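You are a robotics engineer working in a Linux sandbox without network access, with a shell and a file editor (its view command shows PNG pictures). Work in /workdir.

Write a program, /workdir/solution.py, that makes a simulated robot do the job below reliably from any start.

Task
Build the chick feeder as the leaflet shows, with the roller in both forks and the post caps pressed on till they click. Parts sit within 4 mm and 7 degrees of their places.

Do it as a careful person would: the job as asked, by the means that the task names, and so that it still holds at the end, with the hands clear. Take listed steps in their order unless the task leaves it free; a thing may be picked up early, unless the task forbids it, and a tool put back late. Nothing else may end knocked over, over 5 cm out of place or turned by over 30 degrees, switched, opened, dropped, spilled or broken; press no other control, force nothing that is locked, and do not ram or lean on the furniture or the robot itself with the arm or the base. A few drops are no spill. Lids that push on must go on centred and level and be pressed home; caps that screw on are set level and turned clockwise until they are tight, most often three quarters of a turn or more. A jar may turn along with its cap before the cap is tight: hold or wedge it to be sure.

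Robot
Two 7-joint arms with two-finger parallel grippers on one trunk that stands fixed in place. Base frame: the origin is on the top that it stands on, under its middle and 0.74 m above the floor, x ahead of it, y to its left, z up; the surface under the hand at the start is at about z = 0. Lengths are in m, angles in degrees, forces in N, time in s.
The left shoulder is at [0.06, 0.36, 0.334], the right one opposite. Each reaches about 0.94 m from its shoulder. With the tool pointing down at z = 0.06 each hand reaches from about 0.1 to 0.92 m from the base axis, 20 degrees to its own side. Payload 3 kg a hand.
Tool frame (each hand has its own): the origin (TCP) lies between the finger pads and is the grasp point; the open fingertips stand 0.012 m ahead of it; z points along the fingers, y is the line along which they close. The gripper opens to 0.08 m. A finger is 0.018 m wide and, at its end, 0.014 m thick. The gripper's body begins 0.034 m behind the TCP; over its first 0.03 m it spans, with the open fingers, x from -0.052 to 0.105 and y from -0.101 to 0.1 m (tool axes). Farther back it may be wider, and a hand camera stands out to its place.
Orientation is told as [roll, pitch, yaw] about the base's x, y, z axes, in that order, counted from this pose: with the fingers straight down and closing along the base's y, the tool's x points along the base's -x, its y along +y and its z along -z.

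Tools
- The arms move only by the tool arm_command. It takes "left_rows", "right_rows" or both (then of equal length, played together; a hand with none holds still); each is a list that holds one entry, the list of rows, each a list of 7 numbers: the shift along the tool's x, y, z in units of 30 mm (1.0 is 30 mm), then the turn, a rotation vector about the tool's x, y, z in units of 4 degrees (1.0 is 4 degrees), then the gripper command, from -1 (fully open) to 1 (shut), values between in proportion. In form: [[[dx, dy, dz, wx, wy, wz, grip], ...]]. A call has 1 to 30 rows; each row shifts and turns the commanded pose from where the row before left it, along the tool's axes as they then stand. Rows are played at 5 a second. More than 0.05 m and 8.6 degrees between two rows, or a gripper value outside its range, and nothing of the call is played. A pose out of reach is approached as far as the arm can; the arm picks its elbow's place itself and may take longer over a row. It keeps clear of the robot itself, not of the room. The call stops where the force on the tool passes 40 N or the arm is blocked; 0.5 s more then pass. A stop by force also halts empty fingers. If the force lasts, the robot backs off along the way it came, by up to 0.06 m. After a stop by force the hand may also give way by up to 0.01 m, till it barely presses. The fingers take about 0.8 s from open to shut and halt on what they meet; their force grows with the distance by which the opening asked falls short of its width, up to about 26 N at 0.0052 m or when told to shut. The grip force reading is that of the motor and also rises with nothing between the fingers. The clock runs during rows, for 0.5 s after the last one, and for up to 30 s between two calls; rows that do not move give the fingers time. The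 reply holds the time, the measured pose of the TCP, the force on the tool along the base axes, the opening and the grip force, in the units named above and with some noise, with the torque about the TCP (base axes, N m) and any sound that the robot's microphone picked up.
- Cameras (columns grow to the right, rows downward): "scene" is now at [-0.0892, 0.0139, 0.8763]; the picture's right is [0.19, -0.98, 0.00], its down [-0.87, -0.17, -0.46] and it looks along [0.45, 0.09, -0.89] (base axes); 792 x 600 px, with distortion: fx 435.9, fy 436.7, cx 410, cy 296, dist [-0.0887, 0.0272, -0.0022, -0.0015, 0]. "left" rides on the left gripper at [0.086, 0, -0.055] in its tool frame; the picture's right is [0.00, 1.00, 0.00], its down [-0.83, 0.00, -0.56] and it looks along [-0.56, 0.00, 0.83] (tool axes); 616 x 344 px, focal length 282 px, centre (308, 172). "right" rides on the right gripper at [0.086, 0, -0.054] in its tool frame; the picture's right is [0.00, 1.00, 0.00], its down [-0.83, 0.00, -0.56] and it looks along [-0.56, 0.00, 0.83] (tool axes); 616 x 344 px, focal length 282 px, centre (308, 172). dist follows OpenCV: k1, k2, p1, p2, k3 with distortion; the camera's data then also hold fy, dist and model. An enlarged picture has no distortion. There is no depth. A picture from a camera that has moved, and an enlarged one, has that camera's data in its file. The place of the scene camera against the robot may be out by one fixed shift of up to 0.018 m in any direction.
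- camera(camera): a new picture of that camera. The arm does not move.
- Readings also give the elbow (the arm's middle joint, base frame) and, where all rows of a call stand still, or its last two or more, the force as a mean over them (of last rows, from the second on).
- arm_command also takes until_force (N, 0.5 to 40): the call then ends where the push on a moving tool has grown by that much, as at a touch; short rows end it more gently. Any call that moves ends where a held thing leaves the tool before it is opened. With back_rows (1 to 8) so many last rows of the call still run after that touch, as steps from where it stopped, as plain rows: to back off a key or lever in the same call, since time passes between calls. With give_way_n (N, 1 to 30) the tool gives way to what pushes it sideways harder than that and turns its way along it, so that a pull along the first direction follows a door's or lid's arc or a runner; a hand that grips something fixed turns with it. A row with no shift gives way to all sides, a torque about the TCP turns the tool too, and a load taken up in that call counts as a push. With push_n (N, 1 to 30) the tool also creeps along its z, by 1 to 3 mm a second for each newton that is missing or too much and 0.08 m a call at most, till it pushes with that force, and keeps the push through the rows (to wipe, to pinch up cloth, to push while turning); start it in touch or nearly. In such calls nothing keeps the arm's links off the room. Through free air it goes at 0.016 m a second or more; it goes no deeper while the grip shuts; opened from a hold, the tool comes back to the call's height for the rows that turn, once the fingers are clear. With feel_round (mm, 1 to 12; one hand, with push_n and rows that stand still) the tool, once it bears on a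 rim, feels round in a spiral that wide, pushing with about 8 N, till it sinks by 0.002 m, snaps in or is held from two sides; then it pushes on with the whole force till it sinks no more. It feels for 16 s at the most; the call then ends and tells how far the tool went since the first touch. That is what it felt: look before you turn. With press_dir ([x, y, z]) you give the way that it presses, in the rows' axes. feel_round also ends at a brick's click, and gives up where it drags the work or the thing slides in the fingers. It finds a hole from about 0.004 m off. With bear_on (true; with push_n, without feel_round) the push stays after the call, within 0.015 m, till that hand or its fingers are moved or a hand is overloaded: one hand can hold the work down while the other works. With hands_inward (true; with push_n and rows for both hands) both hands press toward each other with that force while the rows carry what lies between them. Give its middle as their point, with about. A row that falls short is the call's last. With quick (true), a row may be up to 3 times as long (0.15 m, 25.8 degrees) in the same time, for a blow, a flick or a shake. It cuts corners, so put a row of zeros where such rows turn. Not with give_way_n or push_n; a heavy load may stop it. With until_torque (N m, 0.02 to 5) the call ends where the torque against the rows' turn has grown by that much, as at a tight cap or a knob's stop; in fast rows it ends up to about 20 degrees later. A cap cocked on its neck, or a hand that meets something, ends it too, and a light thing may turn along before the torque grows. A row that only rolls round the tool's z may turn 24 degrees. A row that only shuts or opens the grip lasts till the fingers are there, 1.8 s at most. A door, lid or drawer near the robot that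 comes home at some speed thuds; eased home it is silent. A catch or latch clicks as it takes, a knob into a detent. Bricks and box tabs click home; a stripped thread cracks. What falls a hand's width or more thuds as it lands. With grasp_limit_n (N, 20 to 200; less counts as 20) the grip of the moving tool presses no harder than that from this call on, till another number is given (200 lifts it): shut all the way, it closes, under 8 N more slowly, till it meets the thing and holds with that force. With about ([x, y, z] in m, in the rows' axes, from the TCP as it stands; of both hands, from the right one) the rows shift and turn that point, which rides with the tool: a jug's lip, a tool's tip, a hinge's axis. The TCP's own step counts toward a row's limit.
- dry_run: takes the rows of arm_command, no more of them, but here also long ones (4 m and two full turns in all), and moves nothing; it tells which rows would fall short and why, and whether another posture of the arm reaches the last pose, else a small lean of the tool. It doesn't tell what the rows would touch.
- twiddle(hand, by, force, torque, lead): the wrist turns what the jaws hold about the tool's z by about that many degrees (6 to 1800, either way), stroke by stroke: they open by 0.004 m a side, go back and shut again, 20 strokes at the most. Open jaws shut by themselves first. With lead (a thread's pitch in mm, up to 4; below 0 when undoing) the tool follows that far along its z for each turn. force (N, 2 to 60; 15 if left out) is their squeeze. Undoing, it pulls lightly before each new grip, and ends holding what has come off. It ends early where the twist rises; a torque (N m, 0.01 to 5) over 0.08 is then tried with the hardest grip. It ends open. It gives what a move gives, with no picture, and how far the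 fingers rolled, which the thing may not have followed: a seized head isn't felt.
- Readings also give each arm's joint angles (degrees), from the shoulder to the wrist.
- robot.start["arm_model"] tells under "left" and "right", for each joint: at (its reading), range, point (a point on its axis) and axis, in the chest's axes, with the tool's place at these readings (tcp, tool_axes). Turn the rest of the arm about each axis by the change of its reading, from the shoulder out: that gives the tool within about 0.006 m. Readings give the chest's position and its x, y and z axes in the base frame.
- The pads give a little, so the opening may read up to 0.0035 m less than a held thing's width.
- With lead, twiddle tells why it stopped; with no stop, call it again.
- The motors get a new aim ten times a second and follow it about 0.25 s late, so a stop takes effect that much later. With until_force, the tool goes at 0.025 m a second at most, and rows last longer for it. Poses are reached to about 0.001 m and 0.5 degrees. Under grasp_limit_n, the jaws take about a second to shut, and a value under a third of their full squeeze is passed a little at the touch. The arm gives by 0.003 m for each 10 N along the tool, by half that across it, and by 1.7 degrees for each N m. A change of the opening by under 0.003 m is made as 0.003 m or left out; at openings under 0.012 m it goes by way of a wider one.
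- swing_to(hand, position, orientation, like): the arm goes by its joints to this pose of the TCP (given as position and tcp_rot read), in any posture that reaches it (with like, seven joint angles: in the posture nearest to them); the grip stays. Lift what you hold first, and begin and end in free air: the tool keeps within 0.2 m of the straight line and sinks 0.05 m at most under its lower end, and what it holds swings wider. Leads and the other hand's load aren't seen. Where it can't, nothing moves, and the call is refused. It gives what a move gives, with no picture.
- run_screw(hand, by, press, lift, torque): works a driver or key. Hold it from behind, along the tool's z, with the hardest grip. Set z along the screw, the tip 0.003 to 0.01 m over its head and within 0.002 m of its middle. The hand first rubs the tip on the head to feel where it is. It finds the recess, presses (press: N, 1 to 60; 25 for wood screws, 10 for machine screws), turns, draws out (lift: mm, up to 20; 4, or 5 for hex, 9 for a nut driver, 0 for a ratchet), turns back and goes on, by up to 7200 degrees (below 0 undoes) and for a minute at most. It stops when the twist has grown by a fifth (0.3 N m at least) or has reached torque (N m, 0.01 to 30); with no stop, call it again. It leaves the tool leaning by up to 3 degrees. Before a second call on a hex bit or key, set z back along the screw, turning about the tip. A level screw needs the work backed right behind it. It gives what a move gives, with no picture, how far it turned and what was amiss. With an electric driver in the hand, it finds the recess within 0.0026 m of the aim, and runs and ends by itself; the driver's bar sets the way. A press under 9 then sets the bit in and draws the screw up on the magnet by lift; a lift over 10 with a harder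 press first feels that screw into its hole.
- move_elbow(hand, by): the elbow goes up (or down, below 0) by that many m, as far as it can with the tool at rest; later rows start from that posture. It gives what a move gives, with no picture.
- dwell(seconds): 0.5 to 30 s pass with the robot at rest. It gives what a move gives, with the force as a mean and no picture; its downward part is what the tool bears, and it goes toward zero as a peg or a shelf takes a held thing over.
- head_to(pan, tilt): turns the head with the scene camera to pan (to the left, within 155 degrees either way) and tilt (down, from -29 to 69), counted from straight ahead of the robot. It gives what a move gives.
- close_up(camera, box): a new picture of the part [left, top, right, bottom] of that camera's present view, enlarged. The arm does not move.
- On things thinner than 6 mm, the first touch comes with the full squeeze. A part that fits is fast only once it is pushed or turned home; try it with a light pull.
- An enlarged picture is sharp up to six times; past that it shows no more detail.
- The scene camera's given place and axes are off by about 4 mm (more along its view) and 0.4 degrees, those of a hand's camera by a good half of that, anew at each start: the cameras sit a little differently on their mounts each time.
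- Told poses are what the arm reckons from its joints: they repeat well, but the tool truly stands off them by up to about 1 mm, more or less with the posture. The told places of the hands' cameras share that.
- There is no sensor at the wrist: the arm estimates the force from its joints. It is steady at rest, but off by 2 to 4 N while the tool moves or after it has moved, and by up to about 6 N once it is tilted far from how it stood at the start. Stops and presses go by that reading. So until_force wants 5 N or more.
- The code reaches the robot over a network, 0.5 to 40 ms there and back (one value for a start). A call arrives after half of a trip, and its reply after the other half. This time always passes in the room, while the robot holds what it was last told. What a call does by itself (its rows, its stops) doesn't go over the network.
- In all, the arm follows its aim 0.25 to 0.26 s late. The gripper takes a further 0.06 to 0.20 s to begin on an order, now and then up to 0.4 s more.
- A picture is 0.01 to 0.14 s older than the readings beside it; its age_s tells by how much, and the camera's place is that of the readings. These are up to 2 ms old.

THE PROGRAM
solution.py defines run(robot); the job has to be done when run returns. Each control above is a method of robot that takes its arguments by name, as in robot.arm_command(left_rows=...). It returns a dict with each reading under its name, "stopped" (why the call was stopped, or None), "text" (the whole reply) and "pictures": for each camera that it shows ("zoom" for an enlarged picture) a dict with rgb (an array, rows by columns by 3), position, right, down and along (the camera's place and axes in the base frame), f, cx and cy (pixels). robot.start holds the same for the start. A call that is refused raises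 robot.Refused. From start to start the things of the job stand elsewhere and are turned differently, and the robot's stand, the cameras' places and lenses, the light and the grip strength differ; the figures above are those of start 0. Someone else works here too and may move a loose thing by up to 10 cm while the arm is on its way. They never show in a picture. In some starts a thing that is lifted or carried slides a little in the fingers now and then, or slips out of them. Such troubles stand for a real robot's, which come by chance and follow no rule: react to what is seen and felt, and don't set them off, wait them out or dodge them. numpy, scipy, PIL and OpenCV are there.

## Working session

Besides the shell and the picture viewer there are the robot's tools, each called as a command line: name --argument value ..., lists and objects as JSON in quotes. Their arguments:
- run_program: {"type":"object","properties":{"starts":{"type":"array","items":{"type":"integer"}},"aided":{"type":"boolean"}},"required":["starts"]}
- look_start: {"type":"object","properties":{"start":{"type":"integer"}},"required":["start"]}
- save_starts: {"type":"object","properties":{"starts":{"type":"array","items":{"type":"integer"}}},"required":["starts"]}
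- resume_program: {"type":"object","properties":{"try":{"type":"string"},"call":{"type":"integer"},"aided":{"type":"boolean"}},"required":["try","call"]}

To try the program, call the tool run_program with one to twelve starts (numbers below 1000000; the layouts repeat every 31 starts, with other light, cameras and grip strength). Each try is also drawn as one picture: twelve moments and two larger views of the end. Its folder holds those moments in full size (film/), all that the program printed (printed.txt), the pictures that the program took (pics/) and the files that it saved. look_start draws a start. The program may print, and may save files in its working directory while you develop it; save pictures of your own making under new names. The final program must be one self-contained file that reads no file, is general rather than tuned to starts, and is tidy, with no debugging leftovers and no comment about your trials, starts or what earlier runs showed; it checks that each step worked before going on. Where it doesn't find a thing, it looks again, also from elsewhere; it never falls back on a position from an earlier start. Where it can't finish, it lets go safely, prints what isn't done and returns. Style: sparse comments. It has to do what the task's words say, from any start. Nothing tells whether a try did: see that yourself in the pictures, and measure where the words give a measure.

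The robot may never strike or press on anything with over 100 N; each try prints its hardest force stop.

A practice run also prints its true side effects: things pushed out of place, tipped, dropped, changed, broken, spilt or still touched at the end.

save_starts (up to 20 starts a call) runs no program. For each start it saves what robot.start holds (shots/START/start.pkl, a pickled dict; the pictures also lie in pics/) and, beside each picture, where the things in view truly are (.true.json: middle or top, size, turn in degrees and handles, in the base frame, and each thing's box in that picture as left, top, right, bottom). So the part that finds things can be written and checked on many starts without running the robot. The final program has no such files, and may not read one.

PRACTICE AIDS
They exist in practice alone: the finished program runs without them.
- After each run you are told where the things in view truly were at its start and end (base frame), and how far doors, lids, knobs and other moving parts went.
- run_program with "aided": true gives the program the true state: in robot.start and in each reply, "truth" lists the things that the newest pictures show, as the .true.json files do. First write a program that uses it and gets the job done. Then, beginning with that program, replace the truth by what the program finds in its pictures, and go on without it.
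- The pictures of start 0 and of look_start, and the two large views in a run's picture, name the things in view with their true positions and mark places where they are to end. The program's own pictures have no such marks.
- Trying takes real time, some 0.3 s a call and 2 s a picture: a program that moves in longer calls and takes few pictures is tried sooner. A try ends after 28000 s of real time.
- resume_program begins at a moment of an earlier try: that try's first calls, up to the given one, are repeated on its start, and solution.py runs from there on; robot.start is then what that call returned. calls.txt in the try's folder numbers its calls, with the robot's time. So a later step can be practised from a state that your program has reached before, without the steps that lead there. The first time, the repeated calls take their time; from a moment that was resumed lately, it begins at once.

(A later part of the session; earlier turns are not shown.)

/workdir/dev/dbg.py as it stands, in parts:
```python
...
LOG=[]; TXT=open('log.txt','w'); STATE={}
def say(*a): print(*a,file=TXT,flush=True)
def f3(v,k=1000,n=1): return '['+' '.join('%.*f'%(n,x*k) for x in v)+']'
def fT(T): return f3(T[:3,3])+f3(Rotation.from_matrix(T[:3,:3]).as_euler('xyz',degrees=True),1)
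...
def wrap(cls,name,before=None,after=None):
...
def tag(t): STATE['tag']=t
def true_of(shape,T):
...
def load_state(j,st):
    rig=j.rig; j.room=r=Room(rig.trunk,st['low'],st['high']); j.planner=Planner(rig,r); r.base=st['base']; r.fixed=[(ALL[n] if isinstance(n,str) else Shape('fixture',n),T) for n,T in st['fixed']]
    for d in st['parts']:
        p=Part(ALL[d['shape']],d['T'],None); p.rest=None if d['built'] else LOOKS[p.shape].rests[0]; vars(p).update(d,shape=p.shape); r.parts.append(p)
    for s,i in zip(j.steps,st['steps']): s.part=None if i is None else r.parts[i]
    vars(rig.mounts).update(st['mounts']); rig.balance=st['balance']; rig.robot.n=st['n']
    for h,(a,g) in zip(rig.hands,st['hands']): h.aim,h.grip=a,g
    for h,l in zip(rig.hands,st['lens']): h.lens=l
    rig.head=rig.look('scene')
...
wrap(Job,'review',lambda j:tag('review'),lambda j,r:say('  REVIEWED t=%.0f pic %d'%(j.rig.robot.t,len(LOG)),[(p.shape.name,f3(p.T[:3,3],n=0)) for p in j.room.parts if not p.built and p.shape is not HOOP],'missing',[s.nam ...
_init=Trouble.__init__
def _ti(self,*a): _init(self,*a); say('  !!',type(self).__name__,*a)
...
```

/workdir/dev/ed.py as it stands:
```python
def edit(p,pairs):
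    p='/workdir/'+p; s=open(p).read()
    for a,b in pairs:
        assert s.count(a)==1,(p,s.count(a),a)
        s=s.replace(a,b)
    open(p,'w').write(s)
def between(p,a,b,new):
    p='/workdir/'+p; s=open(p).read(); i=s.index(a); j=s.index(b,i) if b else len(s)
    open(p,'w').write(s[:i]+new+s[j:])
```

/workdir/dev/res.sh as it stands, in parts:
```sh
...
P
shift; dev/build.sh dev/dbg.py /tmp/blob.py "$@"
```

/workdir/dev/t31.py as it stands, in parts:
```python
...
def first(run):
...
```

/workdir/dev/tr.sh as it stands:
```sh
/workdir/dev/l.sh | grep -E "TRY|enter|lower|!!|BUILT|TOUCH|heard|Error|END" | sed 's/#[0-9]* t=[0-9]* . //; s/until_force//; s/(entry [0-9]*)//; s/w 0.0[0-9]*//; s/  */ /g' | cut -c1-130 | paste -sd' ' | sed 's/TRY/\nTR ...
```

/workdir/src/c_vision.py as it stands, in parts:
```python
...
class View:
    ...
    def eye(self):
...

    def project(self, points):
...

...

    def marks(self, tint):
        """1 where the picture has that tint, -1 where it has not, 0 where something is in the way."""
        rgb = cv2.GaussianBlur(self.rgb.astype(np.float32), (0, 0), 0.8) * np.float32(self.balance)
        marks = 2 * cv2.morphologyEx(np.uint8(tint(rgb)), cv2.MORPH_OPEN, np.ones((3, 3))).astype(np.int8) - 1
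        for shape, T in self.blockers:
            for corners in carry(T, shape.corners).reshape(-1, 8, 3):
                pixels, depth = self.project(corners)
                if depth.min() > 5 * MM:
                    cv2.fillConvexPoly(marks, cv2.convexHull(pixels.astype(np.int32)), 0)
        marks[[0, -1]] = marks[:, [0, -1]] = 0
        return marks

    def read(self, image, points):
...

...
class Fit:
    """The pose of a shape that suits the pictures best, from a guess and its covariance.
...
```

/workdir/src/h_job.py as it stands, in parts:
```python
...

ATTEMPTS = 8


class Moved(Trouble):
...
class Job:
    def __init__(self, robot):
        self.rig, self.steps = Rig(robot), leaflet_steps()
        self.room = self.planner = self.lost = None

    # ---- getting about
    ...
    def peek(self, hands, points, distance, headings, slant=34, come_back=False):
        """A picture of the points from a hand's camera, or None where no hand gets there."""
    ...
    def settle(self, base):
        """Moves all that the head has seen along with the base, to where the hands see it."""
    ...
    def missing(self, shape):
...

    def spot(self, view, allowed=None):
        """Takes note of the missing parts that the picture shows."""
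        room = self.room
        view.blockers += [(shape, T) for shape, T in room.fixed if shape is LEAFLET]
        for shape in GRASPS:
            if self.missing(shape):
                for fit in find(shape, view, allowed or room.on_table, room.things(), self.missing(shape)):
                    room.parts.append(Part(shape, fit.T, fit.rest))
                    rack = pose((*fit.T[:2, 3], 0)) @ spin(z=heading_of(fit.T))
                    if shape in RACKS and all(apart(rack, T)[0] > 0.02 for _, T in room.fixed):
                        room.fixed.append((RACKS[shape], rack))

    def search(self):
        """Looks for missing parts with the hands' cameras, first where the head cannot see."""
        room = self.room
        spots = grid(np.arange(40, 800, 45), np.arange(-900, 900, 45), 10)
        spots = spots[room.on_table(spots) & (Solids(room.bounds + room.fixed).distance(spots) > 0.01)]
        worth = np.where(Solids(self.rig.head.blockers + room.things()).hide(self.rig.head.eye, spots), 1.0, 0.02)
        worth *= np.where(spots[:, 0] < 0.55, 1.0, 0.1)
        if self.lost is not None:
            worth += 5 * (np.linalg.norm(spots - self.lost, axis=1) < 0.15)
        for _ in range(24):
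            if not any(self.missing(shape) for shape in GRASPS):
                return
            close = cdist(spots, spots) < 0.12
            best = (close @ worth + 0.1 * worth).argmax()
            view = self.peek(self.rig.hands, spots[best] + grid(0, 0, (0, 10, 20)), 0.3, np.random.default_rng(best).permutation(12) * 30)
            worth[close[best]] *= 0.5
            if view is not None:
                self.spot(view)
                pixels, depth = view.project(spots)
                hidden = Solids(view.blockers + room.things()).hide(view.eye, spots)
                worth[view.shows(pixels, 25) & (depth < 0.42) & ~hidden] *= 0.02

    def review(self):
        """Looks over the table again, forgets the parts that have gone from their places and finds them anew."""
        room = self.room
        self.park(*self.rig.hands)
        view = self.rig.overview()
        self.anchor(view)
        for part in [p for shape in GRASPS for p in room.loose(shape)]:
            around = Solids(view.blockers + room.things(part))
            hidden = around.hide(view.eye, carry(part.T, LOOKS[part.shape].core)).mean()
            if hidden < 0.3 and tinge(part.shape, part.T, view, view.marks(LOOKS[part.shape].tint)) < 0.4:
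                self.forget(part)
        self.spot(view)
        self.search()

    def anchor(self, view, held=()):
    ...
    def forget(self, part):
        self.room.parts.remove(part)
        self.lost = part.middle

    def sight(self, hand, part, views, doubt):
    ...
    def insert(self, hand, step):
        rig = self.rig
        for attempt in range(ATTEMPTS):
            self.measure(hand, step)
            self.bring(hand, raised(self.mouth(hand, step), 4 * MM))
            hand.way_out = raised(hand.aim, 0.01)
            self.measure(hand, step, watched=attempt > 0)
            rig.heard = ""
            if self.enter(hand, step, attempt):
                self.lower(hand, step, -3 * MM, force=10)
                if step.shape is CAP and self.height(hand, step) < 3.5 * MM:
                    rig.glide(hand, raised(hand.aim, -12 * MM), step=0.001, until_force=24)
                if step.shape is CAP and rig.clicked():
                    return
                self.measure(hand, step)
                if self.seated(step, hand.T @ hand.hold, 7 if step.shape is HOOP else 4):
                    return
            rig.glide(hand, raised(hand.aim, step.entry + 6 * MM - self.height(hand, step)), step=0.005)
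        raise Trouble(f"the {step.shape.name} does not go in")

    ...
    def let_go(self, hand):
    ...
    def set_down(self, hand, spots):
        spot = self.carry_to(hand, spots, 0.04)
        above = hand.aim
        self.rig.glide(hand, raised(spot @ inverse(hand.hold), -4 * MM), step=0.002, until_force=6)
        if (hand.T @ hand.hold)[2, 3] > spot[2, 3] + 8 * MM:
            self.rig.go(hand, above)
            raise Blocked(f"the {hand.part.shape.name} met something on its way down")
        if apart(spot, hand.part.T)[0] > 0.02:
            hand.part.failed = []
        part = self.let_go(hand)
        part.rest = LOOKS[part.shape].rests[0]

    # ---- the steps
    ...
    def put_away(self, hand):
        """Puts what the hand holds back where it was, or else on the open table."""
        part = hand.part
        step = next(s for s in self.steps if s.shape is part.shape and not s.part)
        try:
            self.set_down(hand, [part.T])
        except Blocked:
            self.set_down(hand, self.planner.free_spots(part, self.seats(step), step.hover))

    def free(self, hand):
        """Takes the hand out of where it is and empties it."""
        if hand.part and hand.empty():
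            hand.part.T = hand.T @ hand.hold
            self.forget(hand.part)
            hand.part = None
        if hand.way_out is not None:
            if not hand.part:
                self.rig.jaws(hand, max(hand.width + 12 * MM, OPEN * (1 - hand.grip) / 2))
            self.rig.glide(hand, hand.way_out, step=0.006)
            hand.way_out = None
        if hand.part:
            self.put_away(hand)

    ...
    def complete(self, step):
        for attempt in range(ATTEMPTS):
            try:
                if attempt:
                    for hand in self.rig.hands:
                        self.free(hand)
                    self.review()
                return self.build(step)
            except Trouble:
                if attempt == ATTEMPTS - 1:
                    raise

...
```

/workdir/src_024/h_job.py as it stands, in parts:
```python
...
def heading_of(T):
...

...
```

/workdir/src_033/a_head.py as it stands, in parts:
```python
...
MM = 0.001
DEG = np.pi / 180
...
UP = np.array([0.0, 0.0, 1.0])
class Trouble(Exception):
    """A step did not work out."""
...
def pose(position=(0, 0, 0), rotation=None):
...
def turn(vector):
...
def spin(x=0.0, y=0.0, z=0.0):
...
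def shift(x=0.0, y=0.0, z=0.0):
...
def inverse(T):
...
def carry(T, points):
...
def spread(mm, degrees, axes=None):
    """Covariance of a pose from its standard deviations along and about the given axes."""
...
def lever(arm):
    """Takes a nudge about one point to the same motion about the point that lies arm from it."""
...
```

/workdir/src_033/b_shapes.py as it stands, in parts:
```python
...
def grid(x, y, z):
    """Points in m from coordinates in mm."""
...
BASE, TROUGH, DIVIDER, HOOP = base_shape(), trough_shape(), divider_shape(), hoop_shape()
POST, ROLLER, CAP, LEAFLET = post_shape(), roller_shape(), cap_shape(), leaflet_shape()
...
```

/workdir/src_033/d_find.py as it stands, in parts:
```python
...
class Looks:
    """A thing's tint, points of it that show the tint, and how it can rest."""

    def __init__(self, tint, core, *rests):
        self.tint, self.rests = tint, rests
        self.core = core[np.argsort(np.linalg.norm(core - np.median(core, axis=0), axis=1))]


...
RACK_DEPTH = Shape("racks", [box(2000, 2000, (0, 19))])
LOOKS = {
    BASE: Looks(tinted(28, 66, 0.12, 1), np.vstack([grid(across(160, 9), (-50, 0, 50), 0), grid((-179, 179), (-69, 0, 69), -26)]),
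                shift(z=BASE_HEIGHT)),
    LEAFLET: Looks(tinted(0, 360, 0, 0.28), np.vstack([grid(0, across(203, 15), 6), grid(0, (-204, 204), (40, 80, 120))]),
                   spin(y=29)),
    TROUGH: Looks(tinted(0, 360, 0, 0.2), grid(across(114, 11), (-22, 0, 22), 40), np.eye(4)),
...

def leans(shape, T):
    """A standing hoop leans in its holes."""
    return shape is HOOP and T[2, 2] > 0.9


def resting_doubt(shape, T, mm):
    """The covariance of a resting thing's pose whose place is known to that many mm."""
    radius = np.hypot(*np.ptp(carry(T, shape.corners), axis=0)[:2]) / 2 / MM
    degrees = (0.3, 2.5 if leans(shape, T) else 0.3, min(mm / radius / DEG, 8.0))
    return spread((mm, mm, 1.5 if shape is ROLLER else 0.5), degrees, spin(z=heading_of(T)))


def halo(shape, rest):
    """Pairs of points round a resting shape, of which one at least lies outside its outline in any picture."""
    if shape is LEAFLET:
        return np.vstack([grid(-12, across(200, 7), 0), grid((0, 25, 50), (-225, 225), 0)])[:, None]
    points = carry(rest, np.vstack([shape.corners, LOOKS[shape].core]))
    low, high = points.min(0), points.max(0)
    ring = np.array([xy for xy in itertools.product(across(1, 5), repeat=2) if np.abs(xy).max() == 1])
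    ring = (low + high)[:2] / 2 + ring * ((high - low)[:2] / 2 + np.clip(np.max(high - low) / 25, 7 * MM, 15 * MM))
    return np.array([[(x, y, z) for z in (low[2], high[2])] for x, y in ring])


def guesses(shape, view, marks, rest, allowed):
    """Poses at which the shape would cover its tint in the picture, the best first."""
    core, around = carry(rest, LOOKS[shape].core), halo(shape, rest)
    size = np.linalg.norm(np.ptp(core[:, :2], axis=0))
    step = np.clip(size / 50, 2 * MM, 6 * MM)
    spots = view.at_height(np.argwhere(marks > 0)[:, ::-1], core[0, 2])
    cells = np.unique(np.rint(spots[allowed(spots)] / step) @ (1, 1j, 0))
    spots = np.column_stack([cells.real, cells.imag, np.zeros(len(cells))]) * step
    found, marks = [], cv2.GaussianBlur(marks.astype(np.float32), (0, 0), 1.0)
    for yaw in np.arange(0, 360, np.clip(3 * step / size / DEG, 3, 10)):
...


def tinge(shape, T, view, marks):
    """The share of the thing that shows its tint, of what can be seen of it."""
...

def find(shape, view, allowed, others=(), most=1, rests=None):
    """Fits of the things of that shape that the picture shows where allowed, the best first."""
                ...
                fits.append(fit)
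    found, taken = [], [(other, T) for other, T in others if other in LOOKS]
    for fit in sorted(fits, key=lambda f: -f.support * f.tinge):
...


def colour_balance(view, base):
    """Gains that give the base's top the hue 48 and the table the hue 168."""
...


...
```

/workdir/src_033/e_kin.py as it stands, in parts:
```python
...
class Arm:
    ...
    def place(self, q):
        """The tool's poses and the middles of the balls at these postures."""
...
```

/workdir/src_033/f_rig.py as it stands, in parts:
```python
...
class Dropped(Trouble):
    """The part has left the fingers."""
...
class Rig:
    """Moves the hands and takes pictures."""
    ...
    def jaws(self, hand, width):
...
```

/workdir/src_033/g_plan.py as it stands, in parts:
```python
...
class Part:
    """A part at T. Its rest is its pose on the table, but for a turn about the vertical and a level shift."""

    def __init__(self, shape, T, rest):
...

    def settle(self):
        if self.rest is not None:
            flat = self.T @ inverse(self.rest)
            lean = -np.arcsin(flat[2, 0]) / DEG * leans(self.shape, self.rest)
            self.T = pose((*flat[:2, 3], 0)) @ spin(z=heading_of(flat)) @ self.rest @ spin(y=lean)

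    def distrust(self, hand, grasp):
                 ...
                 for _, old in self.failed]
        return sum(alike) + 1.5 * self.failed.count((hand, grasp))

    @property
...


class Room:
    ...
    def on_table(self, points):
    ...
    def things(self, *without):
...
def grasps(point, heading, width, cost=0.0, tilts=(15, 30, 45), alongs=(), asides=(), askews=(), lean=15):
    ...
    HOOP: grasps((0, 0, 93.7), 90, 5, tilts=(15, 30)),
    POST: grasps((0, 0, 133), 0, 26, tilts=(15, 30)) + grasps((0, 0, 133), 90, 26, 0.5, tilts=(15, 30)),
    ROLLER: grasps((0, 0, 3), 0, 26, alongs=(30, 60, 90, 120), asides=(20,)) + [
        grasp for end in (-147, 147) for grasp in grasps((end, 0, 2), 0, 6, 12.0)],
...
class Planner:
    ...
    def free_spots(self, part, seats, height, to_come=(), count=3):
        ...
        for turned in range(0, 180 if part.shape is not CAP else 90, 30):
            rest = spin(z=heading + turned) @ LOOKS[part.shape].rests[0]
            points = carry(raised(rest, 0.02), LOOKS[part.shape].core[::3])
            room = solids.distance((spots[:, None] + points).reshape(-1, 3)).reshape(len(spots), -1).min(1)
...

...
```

```bash
cd /workdir && rm -rf src_034 && cp -r src src_034 && cat > /tmp/e1.py <<'P'
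import sys; sys.path.insert(0,'/workdir/dev')
from ed import *
edit('src/c_vision.py',[
('''    def marks(self, tint):
''','''    def covered(self, things):
        mask = np.zeros(self.size[::-1], np.uint8)
        for shape, T in things:
            for corners in carry(T, shape.corners).reshape(-1, 8, 3):
                pixels, depth = self.project(corners)
                if depth.min() > 5 * MM:
                    cv2.fillConvexPoly(mask, cv2.convexHull(pixels.astype(np.int32)), 1)
        return mask > 0

    def marks(self, tint):
'''),
('''        for shape, T in self.blockers:
            for corners in carry(T, shape.corners).reshape(-1, 8, 3):
                pixels, depth = self.project(corners)
                if depth.min() > 5 * MM:
                    cv2.fillConvexPoly(marks, cv2.convexHull(pixels.astype(np.int32)), 0)
        marks[[0, -1]] = marks[:, [0, -1]] = 0
''','''        marks[self.covered(self.blockers)] = marks[[0, -1]] = marks[:, [0, -1]] = 0
''')])
edit('src/d_find.py',[
('''    """A thing's tint, points of it that show the tint, and how it can rest."""

    def __init__(self, tint, core, *rests):
        self.tint, self.rests = tint, rests
''','''    """A thing's tint, points of it that show the tint, and its usual pose but for a turn and a level shift."""

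    def __init__(self, tint, core, rest):
        self.tint, self.rest = tint, rest
'''),
('''def leans(shape, T):
    """A standing hoop leans in its holes."""
    return shape is HOOP and T[2, 2] > 0.9


''',''),
('''    """The covariance of a resting thing's pose whose place is known to that many mm."""''',
 '''    """The covariance of a resting thing's pose whose place is known to that many mm. A hoop leans in its holes."""'''),
('2.5 if leans(shape, T) else 0.3','2.5 if shape is HOOP else 0.3'),
('''def halo(shape, rest):''','''def halo(shape):'''),
('''    points = carry(rest, np.vstack([shape.corners, LOOKS[shape].core]))''','''    points = carry(LOOKS[shape].rest, np.vstack([shape.corners, LOOKS[shape].core]))'''),
('''def guesses(shape, view, marks, rest, allowed):''','''def guesses(shape, view, marks, allowed):'''),
('''    core, around = carry(rest, LOOKS[shape].core), halo(shape, rest)
''','''    rest = LOOKS[shape].rest
    core, around = carry(rest, LOOKS[shape].core), halo(shape)
'''),
])
between('src/d_find.py','def find(','    found, taken = []','''def find(shape, view, allowed, others=(), most=1):
    """Fits of the things of that shape that the picture shows resting as usual where allowed, the best first."""
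    marks, fits = view.marks(LOOKS[shape].tint), []
    cover = list(others) + [(RACK_DEPTH, np.eye(4))] * (shape in (DIVIDER, HOOP, POST))
    doubt = 3 + np.hypot(*np.ptp(carry(LOOKS[shape].rest, shape.corners), axis=0)[:2]) / MM / 60
    for T in itertools.islice(guesses(shape, view, marks, allowed), 2 * most + 1):
        for yaw in range(0, 180, 30) if shape is POST else (0,):
            cov = resting_doubt(shape, T, doubt) + spread((0, 0, 9 if shape is BASE else 1.4), 0)
            fit = Fit(shape, T @ spin(z=yaw), cov, [view], cover, tries=int(30 * doubt))
            fit.tinge = tinge(shape, fit.T, view, marks)
            fits.append(fit)
''')
edit('src/d_find.py',[('''def colour_balance(''','''def fresh_marks(shape, view, others):
    """The marks of a shape's tint, but 0 where a known thing could hide it or has that tint itself."""
    marks = view.marks(LOOKS[shape].tint)
    fresh = marks.astype(np.float32)
    for thing in others:
        covered = view.covered([thing])
        fresh[covered & ((marks < 0) | (marks[covered].sum() > 0))] = 0
    return cv2.GaussianBlur(fresh, (0, 0), 2 * MM * view.f / view.eye[2])


def tumbled(shape, views, marks, places):
    """The pose, however turned, with its middle near one of the places, in which a shape covers most marks."""
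    def votes(points):
        return sum(view.read(image, points) for view, image in zip(views, marks)) + 200 * np.minimum(points[..., 2], 0)

    noise, count = np.random.default_rng(0), 3000
    points = (shape.spots[::len(shape.spots) // 40] - shape.middle) * (1 - 2 * MM / shape.half).clip(0.5)
    radii = np.sqrt((shape.half ** 2).sum() - shape.half ** 2)
    middles = np.resize(places[np.argsort(-votes(places))[:150]], (count, 3))
    turns = Rotation.from_quat(noise.normal(size=(count, 4))).as_matrix()
    for stride in np.geomspace(0.02, 0.001, 16):
        best = np.resize(np.argsort(-votes(middles[:, None] + points @ turns.transpose(0, 2, 1)).mean(1))[:100], count)
        change = noise.normal(size=(count, 6)) * np.linspace(0, stride, count)[:, None]
        middles, turns = middles[best] + change[:, :3], turns[best] @ turn(change[:, 3:] / radii)
    return pose(middles[0], turns[0]) @ shift(*-shape.middle)


def find_fallen(shape, views, places, others, last):
    """The best fit of a thing that lies anyhow, from pictures taken on several sides. It may still be at its last pose."""
    marks = [fresh_marks(shape, view, others) for view in views]
    middle = tumbled(shape, views, marks, places) @ shift(*shape.middle)
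    spindle, crosswise = np.eye(3)[np.argsort(-shape.half)[:2]]
    turned = [middle @ pose(rotation=turn(spindle * roll * DEG) @ turn(crosswise * flip * DEG)) @ shift(*-shape.middle)
              for roll in range(0, 360, 30) for flip in (0, 180)]
    radii = np.sqrt((shape.half ** 2).sum() - shape.half ** 2)
    fits = []
    for T in [last] + turned:
        arm = lever(T[:3, 3] - carry(T, shape.middle))
        fits.append(Fit(shape, T, arm @ spread(3, np.minimum(4 * MM / radii / DEG, 8), T) @ arm.T, views, others))
    return max(fits, key=lambda fit: fit.support)


def colour_balance(''')])
edit('src/g_plan.py',[
('''    """A part at T. Its rest is its pose on the table, but for a turn about the vertical and a level shift."""
''','''    """A part at T. Rest is the height at which it stands level, or None where it may lie anyhow."""
'''),
('''            flat = self.T @ inverse(self.rest)
            lean = -np.arcsin(flat[2, 0]) / DEG * leans(self.shape, self.rest)
            self.T = pose((*flat[:2, 3], 0)) @ spin(z=heading_of(flat)) @ self.rest @ spin(y=lean)
''','''            lean = -np.arcsin(self.T[2, 0]) / DEG * (self.shape is HOOP)
            self.T = shift(*self.T[:2, 3], self.rest) @ spin(y=lean, z=heading_of(self.T))
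        elif self.shape is ROLLER:
            self.T = pose(self.T[:3, 3]) @ spin(y=-np.arcsin(self.T[2, 0]) / DEG, z=heading_of(self.T))
'''),
('''        return sum(alike) + 1.5 * self.failed.count((hand, grasp))
''','''        return sum(alike) + 1.5 * self.failed.count((hand, grasp)) + 0.7 * sum(old is hand for old, _ in self.failed)
'''),
('''    POST: grasps((0, 0, 133), 0, 26, tilts=(15, 30)) + grasps((0, 0, 133), 90, 26, 0.5, tilts=(15, 30)),
''','''    POST: grasps((0, 0, 133), 0, 26, tilts=(15, 30)) + grasps((0, 0, 133), 90, 26, 0.5, tilts=(15, 30)) + [
        grasp for heading in (0, 90) for grasp in grasps((0, 0, 125), heading, 26, 7.0, tilts=(45, 55), alongs=(5,))],
'''),
('''            rest = spin(z=heading + turned) @ LOOKS[part.shape].rests[0]
''','''            rest = spin(z=heading + turned) @ shift(z=-part.shape.corners[:, 2].min())
'''),
])
edit('src/h_job.py',[
('''        self.room = self.planner = self.lost = None
''','''        self.room, self.planner, self.lost = None, None, []
'''),
('''    def spot(self, view, allowed=None):''','''    def spot(self, view):'''),
('''find(shape, view, allowed or room.on_table, room.things(), self.missing(shape)):
                    room.parts.append(Part(shape, fit.T, fit.rest))''','''find(shape, view, room.on_table, room.things(), self.missing(shape)):
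                    room.parts.append(Part(shape, fit.T, LOOKS[shape].rest[2, 3]))'''),
('''        if self.lost is not None:
            worth += 5 * (np.linalg.norm(spots - self.lost, axis=1) < 0.15)
''',''),
('''            if hidden < 0.3 and tinge(part.shape, part.T, view, view.marks(LOOKS[part.shape].tint)) < 0.4:
                self.forget(part)
        self.spot(view)
        self.search()
''','''            if part.rest is None or (hidden < 0.3 and tinge(part.shape, part.T, view, view.marks(LOOKS[part.shape].tint)) < 0.4):
                self.forget(part)
        if all(part.rest is not None for part in self.lost):
            self.spot(view)
        for part in self.lost:
            self.retrieve(part, view)
        self.spot(view)
        self.search()
        self.lost = [part for part in self.lost if self.missing(part.shape)]

    def retrieve(self, part, overview):
        """Looks from several sides round where a part was lost. One that has fallen may lie anyhow."""
        room, shape, views = self.room, part.shape, [overview]
        places = grid(np.arange(0, 900, 10), np.arange(-900, 900, 10), np.arange(10, 130, 10))
        places, near = places[room.on_table(places)], part.middle * (1, 1, 0) + 0.03 * UP
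        for heading in np.arange(6) * 130:
            if not self.missing(shape):
                return
            view = self.peek(self.rig.hands, near + grid((-40, 40), (-40, 40), 20), 0.3, [heading])
            if view is None:
                continue
            views.append(view)
            if part.rest is not None:
                self.spot(view)
            if len(views) > 3 and self.missing(shape):
                fit = find_fallen(shape, views, places, room.things(), part.T)
                near = carry(fit.T, shape.middle)
                if fit.support > 0.45 and (fit.supports > 0.35).sum() > 2:
                    part.T, part.rest, part.held = fit.T, None, False
                    part.settle()
                    room.parts.append(part)
                    return
'''),
('''        self.lost = part.middle
''','''        self.lost.append(part)
'''),
('''        part = self.let_go(hand)
        part.rest = LOOKS[part.shape].rests[0]
''','''        self.let_go(hand).rest = spot[2, 3]
'''),
('''        try:
            self.set_down(hand, [part.T])
''','''        try:
            self.set_down(hand, [part.T] * (part.rest is not None))
'''),
('''            hand.part.T = hand.T @ hand.hold
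            self.forget(hand.part)
''','''            hand.part.T, hand.part.rest = hand.T @ hand.hold, None
            self.forget(hand.part)
'''),
('''        for attempt in range(ATTEMPTS):
            try:
                if attempt:''','''        for attempt in range(RESTARTS):
            try:
                if attempt:'''),
('''                if attempt == ATTEMPTS - 1:''','''                if attempt == RESTARTS - 1:'''),
('''ATTEMPTS = 8
''','''ATTEMPTS = 8
RESTARTS = 12
'''),
])
edit('dev/dbg.py',[("p.rest=None if d['built'] else LOOKS[p.shape].rests[0]; vars(p).update(d,shape=p.shape);","vars(p).update(d,shape=p.shape); p.rest=p.rest[2,3] if isinstance(p.rest,np.ndarray) else p.rest;")])
edit('dev/off.py',[("LOOKS[p.shape].rests[0]","LOOKS[p.shape].rest[2,3]")])
P
python3 /tmp/e1.py && grep -n "rests\|leans" src/*.py dev/dbg.py dev/off.py dev/truth.py; cat dev/x7.py; cat dev/truth.py | head -40; grep -n "Dropped" -B6 -A6 runs/034_start78/log.txt | cut -c1-200 | head -40
```

```text
src/d_find.py:49:    """The covariance of a resting thing's pose whose place is known to that many mm. A hoop leans in its holes."""
src/h_job.py:560:        """Lowers what the hand still holds until it rests on something, and lets go."""

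_build=Job.build
def _b1(self,step):
    _build(self,step)
    if step.part: raise SystemError('one step done')
Job.build=_b1
from load import *
import json
def things(s):
    out={}
    for cam in ['scene','left','right']:
        for x in json.load(open(f'/workdir/shots/{s}/pics/000_{cam}.true.json'))['things']:
            out[(x['name'],tuple(x['centre']))]=x
    return list(out.values())
def placed(th):
    out=[]
    for x in th:
        c=x['centre'];n=x['name'];y=x['yaw']
        if n=='feeder base': out.append((BASE,pose((c[0],c[1],0.038))@spin(z=y)))
        if n=='feed trough': out.append((TROUGH,pose((c[0],c[1],c[2]-0.02))@spin(z=y)))
        if n=='wire hoop': out.append((HOOP,pose(c)@spin(z=90)@spin(y=-3)@shift(z=-0.047)))
        if n=='trough divider': out.append((DIVIDER,pose((c[0],c[1],c[2]-0.029))@spin(z=y)))
        if n=='forked post': out.append((POST,pose((c[0],c[1],c[2]-0.073))@spin(z=y)))
        if n=='guard roller': out.append((ROLLER,pose(c)@spin(z=y)))
        if n=='post cap': out.append((CAP,pose((c[0],c[1],c[2]-0.009))@spin(z=y)))
    if not any(s is BASE for s,_ in out):
        p=max((T for s,T in out if s is POST),key=lambda T:T[1,3]); out.append((BASE,pose((p[0,3]+0.01,p[1,3]-0.39,0.038))@spin(z=90)))
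    return out
def start(s): return pickle.load(open(f'/workdir/shots/{s}/start.pkl','rb'))
6-  sight pic 16 0.75 0.68 [-0.36 -0.25 -0.40][-0.11 -0.14 -0.04] err[-0.1 0.2 -0.4] tilt 0
7-  sight pic 17 0.79 0.67 [-0.00 -0.01 -0.27][-0.07 0.08 0.01] err[-0.1 0.2 -0.7] tilt 0
8-  #43 t=118 arm_c l {'until_force': 7} [167.8 -88.6 25.5] F [-2.6, 0.1, 0.4] w 0.074  
9-  sight pic 18 0.72 0.67 [0.11 0.06 0.06][0.03 -0.09 -0.04] err[-0.0 0.3 -0.6] tilt 0
10-  held [55.9] hold vs nominal [-0.18 0.08 0.30][-0.18 -0.02 0.09]
11-  #48 t=124 swing l {} [319.7 -64.9 149.0] F [-1.9, 0.8, 1.6] w 0.0022 stopped (left hand): the held thing left the tool; the commanded pose is now the measured one 
12:  !! Dropped the trough slipped out of the fingers
13-  REVIEWED t=210 pic 36 [('divider', '[229 -349 4]'), ('divider', '[229 -299 4]'), ('post', '[324 330 3]'), ('post', '[325 255 3]'), ('roller', '[86 143 15]'), ('cap', '[184 -254 0]'), ('cap', '[25
14-FETCH cap [183.7 -254.3 0.0][0.0 0.0 155.2]
15-#82 t=210 PICK cap left cost 9.5 tool [-0.0 -13.0 16.9][0.0 -15.0 90.0] part [183.7 -254.3 0.0][0.0 0.0 155.2]
16-  sight pic 36 0.85 0.86 [-0.61 -0.13 -0.29][0.09 -0.02 0.11] err[-0.9 -0.4 -0.3] tilt 0
17-  sight pic 37 0.72 0.83 [0.18 0.05 0.15][0.06 -0.06 -0.13] err[-0.7 -0.4 -0.1] tilt 0
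18-  #93 t=242 arm_c l {'until_force': 7} [188.6 -242.9 17.1] F [0.2, 0.8, -0.4] w 0.0518  
```

```bash
cd /workdir && cat > /tmp/e2.py <<'P'
import sys; sys.path.insert(0,'/workdir/dev')
from ed import *
edit('src/h_job.py',[('''                    part.T, part.rest, part.held = fit.T, None, False
                    part.settle()
                    room.parts.append(part)
                    return
''','''                    room.parts.append(Part(shape, fit.T, None))
                    room.parts[-1].failed = part.failed
                    return
''')])
s=open('/workdir/dev/dbg.py').read()
s=s.replace("_init=Trouble.__init__","""_ff=find_fallen
def find_fallen(shape,views,places,others,last):
    t=time.process_time(); f=_ff(shape,views,places,others,last); say('  fallen',shape.name,'pic',len(LOG)-1,'views',len(views),'%.2f'%f.support,f3(f.supports,1,2),fT(f.T),true_of(shape,f.T),'cpu %.1f'%(time.process_time()-t)); return f
wrap(Job,'retrieve',lambda j,p,v:(tag('retrieve '+p.shape.name),j.missing(p.shape) and say('  RETRIEVE',p.shape.name,'pic',len(LOG),fT(p.T),p.rest)))
_init=Trouble.__init__""")
open('/workdir/dev/dbg.py','w').write(s)
P
python3 /tmp/e2.py
cat > dev/xd.py <<'P'

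# drop test: opens the jaws part of the way through a carry
DROPS={}; RNG=[]
_carry=Job.carry_to
def _c(self,hand,seats,height):
    sh=hand.part.shape; n=DROPS.get(sh,0)
    if not RNG: RNG.append(np.random.default_rng(int(abs(self.room.base[0,3])*1e6)))
    if n<DROP_COUNT.get(sh.name,0) and height>0.0401: STATE['drop']=True
    try: return _carry(self,hand,seats,height)
    finally: STATE['drop']=False
Job.carry_to=_c
_sw=Rig.swing
def _s(self,hand,T,q):
    if STATE.get('drop') and hand.part:
        STATE['drop']=False; sh=hand.part.shape; DROPS[sh]=DROPS.get(sh,0)+1
        f=RNG[0].uniform(0.15,0.95); q2=hand.q+f*(q-hand.q); _sw(self,hand,hand.arm.place(q2[None])[0][0],q2)
        say('  DROP',sh.name,'%.2f'%f,fT(hand.T@hand.hold)); self.jaws(hand,hand.width+0.006); self.robot.dwell(seconds=1); self.jaws(hand,0)
        raise Dropped('test drop')
    return _sw(self,hand,T,q)
Rig.swing=_s
P
echo 'DROP_COUNT={"trough":2}' > /tmp/dc.py
dev/build.sh dev/dbg.py dev/xd.py /tmp/dc.py dev/x7.py && echo ok
```

```text
ok
```

run_program --starts '[78,1,2,3,4,5,6,7]' --aided true

```text
start 78: the program ran to its end; ended at 742 s after 221 calls; force stops 0; side effects: none; picture: runs/035_start78/film.png
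truly, at the start (base frame, m): feed trough middle [0.168, -0.089, 0.02], turned 76.0 degrees; wire hoop middle [0.365, -0.299, 0.052], turned -90.0 degrees; wire hoop middle [0.365, -0.343, 0.052], turned -90.0 degrees; wire hoop middle [0.365, -0.387, 0.052], turned -90.0 degrees; wire hoop middle [0.365, -0.431, 0.052], turned -90.0 degrees; wire hoop middle [0.365, -0.475, 0.052], turned -90.0 degrees; trough divider middle [0.23, -0.3, 0.033], turned -90.0 degrees; forked post middle [0.325, 0.33, 0.076], turned -90.0 degrees; trough divider middle [0.23, -0.35, 0.033], turned -90.0 degrees; forked post middle [0.325, 0.255, 0.076], turned -90.0 degrees; guard roller middle [0.086, 0.143, 0.013], turned -27.0 degrees; post cap middle [0.184, -0.254, 0.009], turned 155.0 degrees; leaflet middle [0.604, -0.128, 0.133], turned -99.0 degrees; feeder base middle [0.335, -0.06, 0.019], turned -90.0 degrees
truly, at the end (base frame, m): feed trough middle [0.209, -0.072, 0.028], turned 87.0 degrees; wire hoop middle [0.365, -0.299, 0.052], turned -90.0 degrees; wire hoop middle [0.365, -0.343, 0.052], turned -90.0 degrees; wire hoop middle [0.365, -0.387, 0.052], turned -90.0 degrees; wire hoop middle [0.365, -0.431, 0.052], turned -90.0 degrees; wire hoop middle [0.365, -0.475, 0.052], turned -90.0 degrees; trough divider middle [0.23, -0.3, 0.033], turned -90.0 degrees; forked post middle [0.325, 0.33, 0.076], turned -90.0 degrees; trough divider middle [0.23, -0.35, 0.033], turned -90.0 degrees; forked post middle [0.325, 0.255, 0.076], turned -90.0 degrees; guard roller middle [0.086, 0.143, 0.013], turned -27.0 degrees; post cap middle [0.184, -0.254, 0.009], turned 155.0 degrees; post cap middle [0.252, -0.495, 0.009], turned -96.0 degrees
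Stopped: no trough was found that can be taken.
Not done: trough, divider, divider, hoop, hoop, hoop, hoop, hoop, post, post, roller, cap, cap.

start 1: the program ran to its end; ended at 691 s after 211 calls; force stops 0; side effects: none; picture: runs/035_start1/film.png
truly, at the start (base frame, m): feed trough middle [0.185, 0.154, 0.02], turned -118.0 degrees; wire hoop middle [0.415, -0.15, 0.052], turned -90.0 degrees; wire hoop middle [0.415, -0.194, 0.052], turned -90.0 degrees; wire hoop middle [0.415, -0.238, 0.052], turned -90.0 degrees; wire hoop middle [0.415, -0.282, 0.052], turned -90.0 degrees; wire hoop middle [0.415, -0.326, 0.052], turned -90.0 degrees; trough divider middle [0.28, -0.15, 0.033], turned -90.0 degrees; forked post middle [0.375, 0.48, 0.076], turned -90.0 degrees; trough divider middle [0.28, -0.2, 0.033], turned -90.0 degrees; forked post middle [0.375, 0.405, 0.076], turned -90.0 degrees; guard roller middle [0.34, 0.335, 0.017], turned 0.0 degrees; post cap middle [0.521, -0.1, 0.009], turned 137.0 degrees; post cap middle [0.182, -0.265, 0.009], turned -135.0 degrees; leaflet middle [0.671, 0.098, 0.133], turned -90.0 degrees; feeder base middle [0.385, 0.09, 0.019], turned -90.0 degrees
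truly, at the end (base frame, m): feed trough middle [0.252, 0.146, 0.02], turned -103.0 degrees; wire hoop middle [0.415, -0.15, 0.052], turned -90.0 degrees; wire hoop middle [0.415, -0.194, 0.052], turned -90.0 degrees; wire hoop middle [0.415, -0.238, 0.052], turned -90.0 degrees; wire hoop middle [0.415, -0.282, 0.052], turned -90.0 degrees; wire hoop middle [0.415, -0.326, 0.052], turned -90.0 degrees; trough divider middle [0.28, -0.15, 0.033], turned -90.0 degrees; forked post middle [0.375, 0.48, 0.076], turned -90.0 degrees; trough divider middle [0.28, -0.2, 0.033], turned -90.0 degrees; forked post middle [0.375, 0.405, 0.076], turned -90.0 degrees; guard roller middle [0.34, 0.335, 0.017], turned 0.0 degrees; post cap middle [0.521, -0.1, 0.009], turned 137.0 degrees; post cap middle [0.182, -0.265, 0.009], turned -135.0 degrees
Stopped: no trough was found that can be taken.
Not done: trough, divider, divider, hoop, hoop, hoop, hoop, hoop, post, post, roller, cap, cap.

start 2: the program ran to its end; ended at 419 s after 164 calls; force stops 0; side effects: none; picture: runs/035_start2/film.png
truly, at the start (base frame, m): feed trough middle [0.205, 0.041, 0.02], turned -70.0 degrees; wire hoop middle [0.415, -0.249, 0.052], turned -90.0 degrees; wire hoop middle [0.415, -0.293, 0.052], turned -90.0 degrees; wire hoop middle [0.415, -0.337, 0.052], turned -90.0 degrees; wire hoop middle [0.415, -0.381, 0.052], turned -90.0 degrees; wire hoop middle [0.415, -0.425, 0.052], turned -90.0 degrees; trough divider middle [0.28, -0.25, 0.033], turned -90.0 degrees; forked post middle [0.375, 0.38, 0.076], turned -90.0 degrees; trough divider middle [0.28, -0.3, 0.033], turned -90.0 degrees; forked post middle [0.375, 0.305, 0.076], turned -90.0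 degrees; guard roller middle [0.285, 0.372, 0.013], turned 90.0 degrees; post cap middle [0.524, -0.202, 0.009], turned -119.0 degrees; post cap middle [0.224, -0.161, 0.009], turned -144.0 degrees; leaflet middle [0.639, 0.067, 0.133], turned -96.0 degrees; feeder base middle [0.385, -0.01, 0.019], turned -90.0 degrees
truly, at the end (base frame, m): feed trough middle [0.267, 0.02, 0.02], turned -85.0 degrees; wire hoop middle [0.415, -0.249, 0.052], turned -90.0 degrees; wire hoop middle [0.415, -0.293, 0.052], turned -90.0 degrees; wire hoop middle [0.415, -0.337, 0.052], turned -90.0 degrees; wire hoop middle [0.415, -0.381, 0.052], turned -90.0 degrees; wire hoop middle [0.415, -0.425, 0.052], turned -90.0 degrees; trough divider middle [0.28, -0.25, 0.033], turned -90.0 degrees; forked post middle [0.375, 0.38, 0.076], turned -90.0 degrees; trough divider middle [0.28, -0.3, 0.033], turned -90.0 degrees; forked post middle [0.375, 0.305, 0.076], turned -90.0 degrees; guard roller middle [0.285, 0.372, 0.013], turned 90.0 degrees; post cap middle [0.524, -0.202, 0.009], turned -119.0 degrees; post cap middle [0.224, -0.161, 0.009], turned -144.0 degrees
Stopped: no trough was found that can be taken.
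Not done: trough, divider, divider, hoop, hoop, hoop, hoop, hoop, post, post, roller, cap, cap.

start 3: the program ran to its end; ended at 567 s after 217 calls; force stops 0; side effects: none; picture: runs/035_start3/film.png
truly, at the start (base frame, m): feed trough middle [0.117, -0.047, 0.02], turned -100.0 degrees; wire hoop middle [0.365, -0.299, 0.052], turned -90.0 degrees; wire hoop middle [0.365, -0.343, 0.052], turned -90.0 degrees; wire hoop middle [0.365, -0.387, 0.052], turned -90.0 degrees; wire hoop middle [0.365, -0.431, 0.052], turned -90.0 degrees; wire hoop middle [0.365, -0.475, 0.052], turned -90.0 degrees; trough divider middle [0.23, -0.3, 0.033], turned -90.0 degrees; forked post middle [0.325, 0.33, 0.076], turned -90.0 degrees; trough divider middle [0.23, -0.35, 0.033], turned -90.0 degrees; forked post middle [0.325, 0.255, 0.076], turned -90.0 degrees; guard roller middle [0.2, 0.185, 0.017], turned -174.0 degrees; post cap middle [0.032, -0.153, 0.009], turned 172.0 degrees; post cap middle [0.474, -0.249, 0.009], turned 128.0 degrees; leaflet middle [0.615, -0.127, 0.133], turned -90.0 degrees; feeder base middle [0.335, -0.06, 0.019], turned -90.0 degrees
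truly, at the end (base frame, m): feed trough middle [0.336, -0.06, 0.051], turned -90.0 degrees; wire hoop middle [0.365, -0.299, 0.052], turned -90.0 degrees; wire hoop middle [0.365, -0.343, 0.052], turned -90.0 degrees; wire hoop middle [0.365, -0.387, 0.052], turned -90.0 degrees; wire hoop middle [0.365, -0.431, 0.052], turned -90.0 degrees; wire hoop middle [0.365, -0.475, 0.052], turned -90.0 degrees; trough divider middle [0.23, -0.3, 0.033], turned -90.0 degrees; forked post middle [0.325, 0.33, 0.076], turned -90.0 degrees; trough divider middle [0.23, -0.35, 0.033], turned -90.0 degrees; forked post middle [0.325, 0.255, 0.076], turned -90.0 degrees; guard roller middle [0.2, 0.185, 0.017], turned -174.0 degrees; post cap middle [0.032, -0.153, 0.009], turned 172.0 degrees; post cap middle [0.474, -0.249, 0.009], turned 128.0 degrees
Stopped: no trough was found that can be taken.
Not done: trough, divider, divider, hoop, hoop, hoop, hoop, hoop, post, post, roller, cap, cap.

start 4: the program ran to its end; ended at 736 s after 301 calls; force stops 0; side effects: none; picture: runs/035_start4/film.png
truly, at the start (base frame, m): feed trough middle [0.121, -0.02, 0.02], turned 75.0 degrees; wire hoop middle [0.415, -0.249, 0.052], turned -90.0 degrees; wire hoop middle [0.415, -0.293, 0.052], turned -90.0 degrees; wire hoop middle [0.415, -0.337, 0.052], turned -90.0 degrees; wire hoop middle [0.415, -0.381, 0.052], turned -90.0 degrees; wire hoop middle [0.415, -0.425, 0.052], turned -90.0 degrees; trough divider middle [0.28, -0.25, 0.033], turned -90.0 degrees; forked post middle [0.375, 0.38, 0.076], turned -90.0 degrees; trough divider middle [0.28, -0.3, 0.033], turned -90.0 degrees; forked post middle [0.375, 0.305, 0.076], turned -90.0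 degrees; guard roller middle [0.34, 0.235, 0.017], turned 0.0 degrees; post cap middle [0.485, -0.083, 0.009], turned 107.0 degrees; post cap middle [0.264, -0.481, 0.009], turned 79.0 degrees; leaflet middle [0.633, -0.034, 0.133], turned -90.0 degrees; feeder base middle [0.385, -0.01, 0.019], turned -90.0 degrees
truly, at the end (base frame, m): feed trough middle [0.121, -0.018, 0.02], turned 75.0 degrees; wire hoop middle [0.415, -0.249, 0.052], turned -90.0 degrees; wire hoop middle [0.415, -0.293, 0.052], turned -90.0 degrees; wire hoop middle [0.415, -0.337, 0.052], turned -90.0 degrees; wire hoop middle [0.415, -0.381, 0.052], turned -90.0 degrees; wire hoop middle [0.415, -0.425, 0.052], turned -90.0 degrees; trough divider middle [0.28, -0.25, 0.033], turned -90.0 degrees; forked post middle [0.375, 0.38, 0.076], turned -90.0 degrees; trough divider middle [0.28, -0.3, 0.033], turned -90.0 degrees; forked post middle [0.375, 0.305, 0.076], turned -90.0 degrees; guard roller middle [0.34, 0.235, 0.017], turned 0.0 degrees; post cap middle [0.591, -0.439, 0.009], turned 18.0 degrees; post cap middle [0.264, -0.481, 0.009], turned 79.0 degrees
Stopped: no trough was found that can be taken.
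Not done: trough, divider, divider, hoop, hoop, hoop, hoop, hoop, post, post, roller, cap, cap.

start 5: the program ran to its end; ended at 639 s after 209 calls; force stops 0; side effects: none; picture: runs/035_start5/film.png
truly, at the start (base frame, m): feed trough middle [0.136, 0.05, 0.02], turned -66.0 degrees; wire hoop middle [0.365, -0.249, 0.052], turned -90.0 degrees; wire hoop middle [0.365, -0.293, 0.052], turned -90.0 degrees; wire hoop middle [0.365, -0.337, 0.052], turned -90.0 degrees; wire hoop middle [0.365, -0.381, 0.052], turned -90.0 degrees; wire hoop middle [0.365, -0.425, 0.052], turned -90.0 degrees; trough divider middle [0.23, -0.25, 0.033], turned -90.0 degrees; forked post middle [0.325, 0.38, 0.076], turned -90.0 degrees; trough divider middle [0.23, -0.3, 0.033], turned -90.0 degrees; forked post middle [0.325, 0.305, 0.076], turned -90.0 degrees; guard roller middle [0.29, 0.235, 0.017], turned 0.0 degrees; post cap middle [0.173, -0.188, 0.009], turned -108.0 degrees; leaflet middle [0.555, -0.045, 0.133], turned -83.0 degrees; feeder base middle [0.335, -0.01, 0.019], turned -90.0 degrees
truly, at the end (base frame, m): feed trough middle [0.196, 0.011, 0.028], turned -84.0 degrees; wire hoop middle [0.365, -0.249, 0.052], turned -90.0 degrees; wire hoop middle [0.365, -0.293, 0.052], turned -90.0 degrees; wire hoop middle [0.365, -0.337, 0.052], turned -90.0 degrees; wire hoop middle [0.365, -0.381, 0.052], turned -90.0 degrees; wire hoop middle [0.365, -0.425, 0.052], turned -90.0 degrees; trough divider middle [0.23, -0.25, 0.033], turned -90.0 degrees; forked post middle [0.325, 0.38, 0.076], turned -90.0 degrees; trough divider middle [0.23, -0.3, 0.033], turned -90.0 degrees; forked post middle [0.325, 0.305, 0.076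], turned -90.0 degrees; guard roller middle [0.29, 0.235, 0.017], turned 0.0 degrees; post cap middle [0.198, -0.386, 0.009], turned -67.0 degrees; post cap middle [0.173, -0.188, 0.009], turned -108.0 degrees
Stopped: no trough was found that can be taken.
Not done: trough, divider, divider, hoop, hoop, hoop, hoop, hoop, post, post, roller, cap, cap.

start 6: the program ran to its end; ended at 798 s after 260 calls; force stops 0; side effects: none; picture: runs/035_start6/film.png
truly, at the start (base frame, m): feed trough middle [0.165, -0.14, 0.02], turned -104.0 degrees; wire hoop middle [0.415, -0.449, 0.052], turned -90.0 degrees; wire hoop middle [0.415, -0.493, 0.052], turned -90.0 degrees; wire hoop middle [0.415, -0.537, 0.052], turned -90.0 degrees; wire hoop middle [0.415, -0.581, 0.052], turned -90.0 degrees; wire hoop middle [0.415, -0.625, 0.052], turned -90.0 degrees; trough divider middle [0.28, -0.45, 0.033], turned -90.0 degrees; forked post middle [0.375, 0.18, 0.076], turned -90.0 degrees; trough divider middle [0.28, -0.5, 0.033], turned -90.0 degrees; forked post middle [0.375, 0.105, 0.076], turned -90.0 degrees; guard roller middle [0.34, 0.035, 0.017], turned 0.0 degrees; post cap middle [0.225, -0.343, 0.009], turned -175.0 degrees; leaflet middle [0.638, -0.244, 0.133], turned -82.0 degrees; feeder base middle [0.385, -0.21, 0.019], turned -90.0 degrees
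truly, at the end (base frame, m): feed trough middle [0.197, -0.145, 0.02], turned -96.0 degrees; wire hoop middle [0.415, -0.449, 0.052], turned -90.0 degrees; wire hoop middle [0.415, -0.493, 0.052], turned -90.0 degrees; wire hoop middle [0.415, -0.537, 0.052], turned -90.0 degrees; wire hoop middle [0.415, -0.581, 0.052], turned -90.0 degrees; wire hoop middle [0.415, -0.625, 0.052], turned -90.0 degrees; trough divider middle [0.28, -0.45, 0.033], turned -90.0 degrees; forked post middle [0.375, 0.18, 0.076], turned -90.0 degrees; trough divider middle [0.28, -0.5, 0.033], turned -90.0 degrees; forked post middle [0.375, 0.105, 0.076], turned -90.0 degrees; guard roller middle [0.34, 0.035, 0.017], turned 0.0 degrees; post cap middle [0.225, -0.343, 0.009], turned -175.0 degrees; post cap middle [0.586, -0.596, 0.009], turned -145.0 degrees
Stopped: no trough was found that can be taken.
Not done: trough, divider, divider, hoop, hoop, hoop, hoop, hoop, post, post, roller, cap, cap.

start 7: the program ran to its end; ended at 563 s after 202 calls; force stops 0; side effects: none; picture: runs/035_start7/film.png
truly, at the start (base frame, m): feed trough middle [0.178, 0.058, 0.02], turned 122.0 degrees; wire hoop middle [0.415, -0.099, 0.052], turned -90.0 degrees; wire hoop middle [0.415, -0.143, 0.052], turned -90.0 degrees; wire hoop middle [0.415, -0.187, 0.052], turned -90.0 degrees; wire hoop middle [0.415, -0.231, 0.052], turned -90.0 degrees; wire hoop middle [0.415, -0.275, 0.052], turned -90.0 degrees; trough divider middle [0.28, -0.1, 0.033], turned -90.0 degrees; forked post middle [0.375, 0.53, 0.076], turned -90.0 degrees; trough divider middle [0.28, -0.15, 0.033], turned -90.0 degrees; forked post middle [0.375, 0.455, 0.076], turned -90.0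 degrees; guard roller middle [0.34, 0.385, 0.017], turned 0.0 degrees; post cap middle [0.37, -0.315, 0.009], turned 107.0 degrees; post cap middle [0.198, -0.213, 0.009], turned 4.0 degrees; leaflet middle [0.595, 0.062, 0.133], turned -86.0 degrees; feeder base middle [0.385, 0.14, 0.019], turned -90.0 degrees
truly, at the end (base frame, m): feed trough middle [0.241, 0.067, 0.028], turned 98.0 degrees; wire hoop middle [0.415, -0.099, 0.052], turned -90.0 degrees; wire hoop middle [0.415, -0.143, 0.052], turned -90.0 degrees; wire hoop middle [0.415, -0.187, 0.052], turned -90.0 degrees; wire hoop middle [0.415, -0.231, 0.052], turned -90.0 degrees; wire hoop middle [0.415, -0.275, 0.052], turned -90.0 degrees; trough divider middle [0.28, -0.1, 0.033], turned -90.0 degrees; forked post middle [0.375, 0.53, 0.076], turned -90.0 degrees; trough divider middle [0.28, -0.15, 0.033], turned -90.0 degrees; forked post middle [0.375, 0.455, 0.076], turned -90.0 degrees; guard roller middle [0.34, 0.385, 0.017], turned 0.0 degrees; post cap middle [0.37, -0.315, 0.009], turned 107.0 degrees; post cap middle [0.198, -0.213, 0.009], turned 4.0 degrees
Stopped: no trough was found that can be taken.
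Not done: trough, divider, divider, hoop, hoop, hoop, hoop, hoop, post, post, roller, cap, cap.
```

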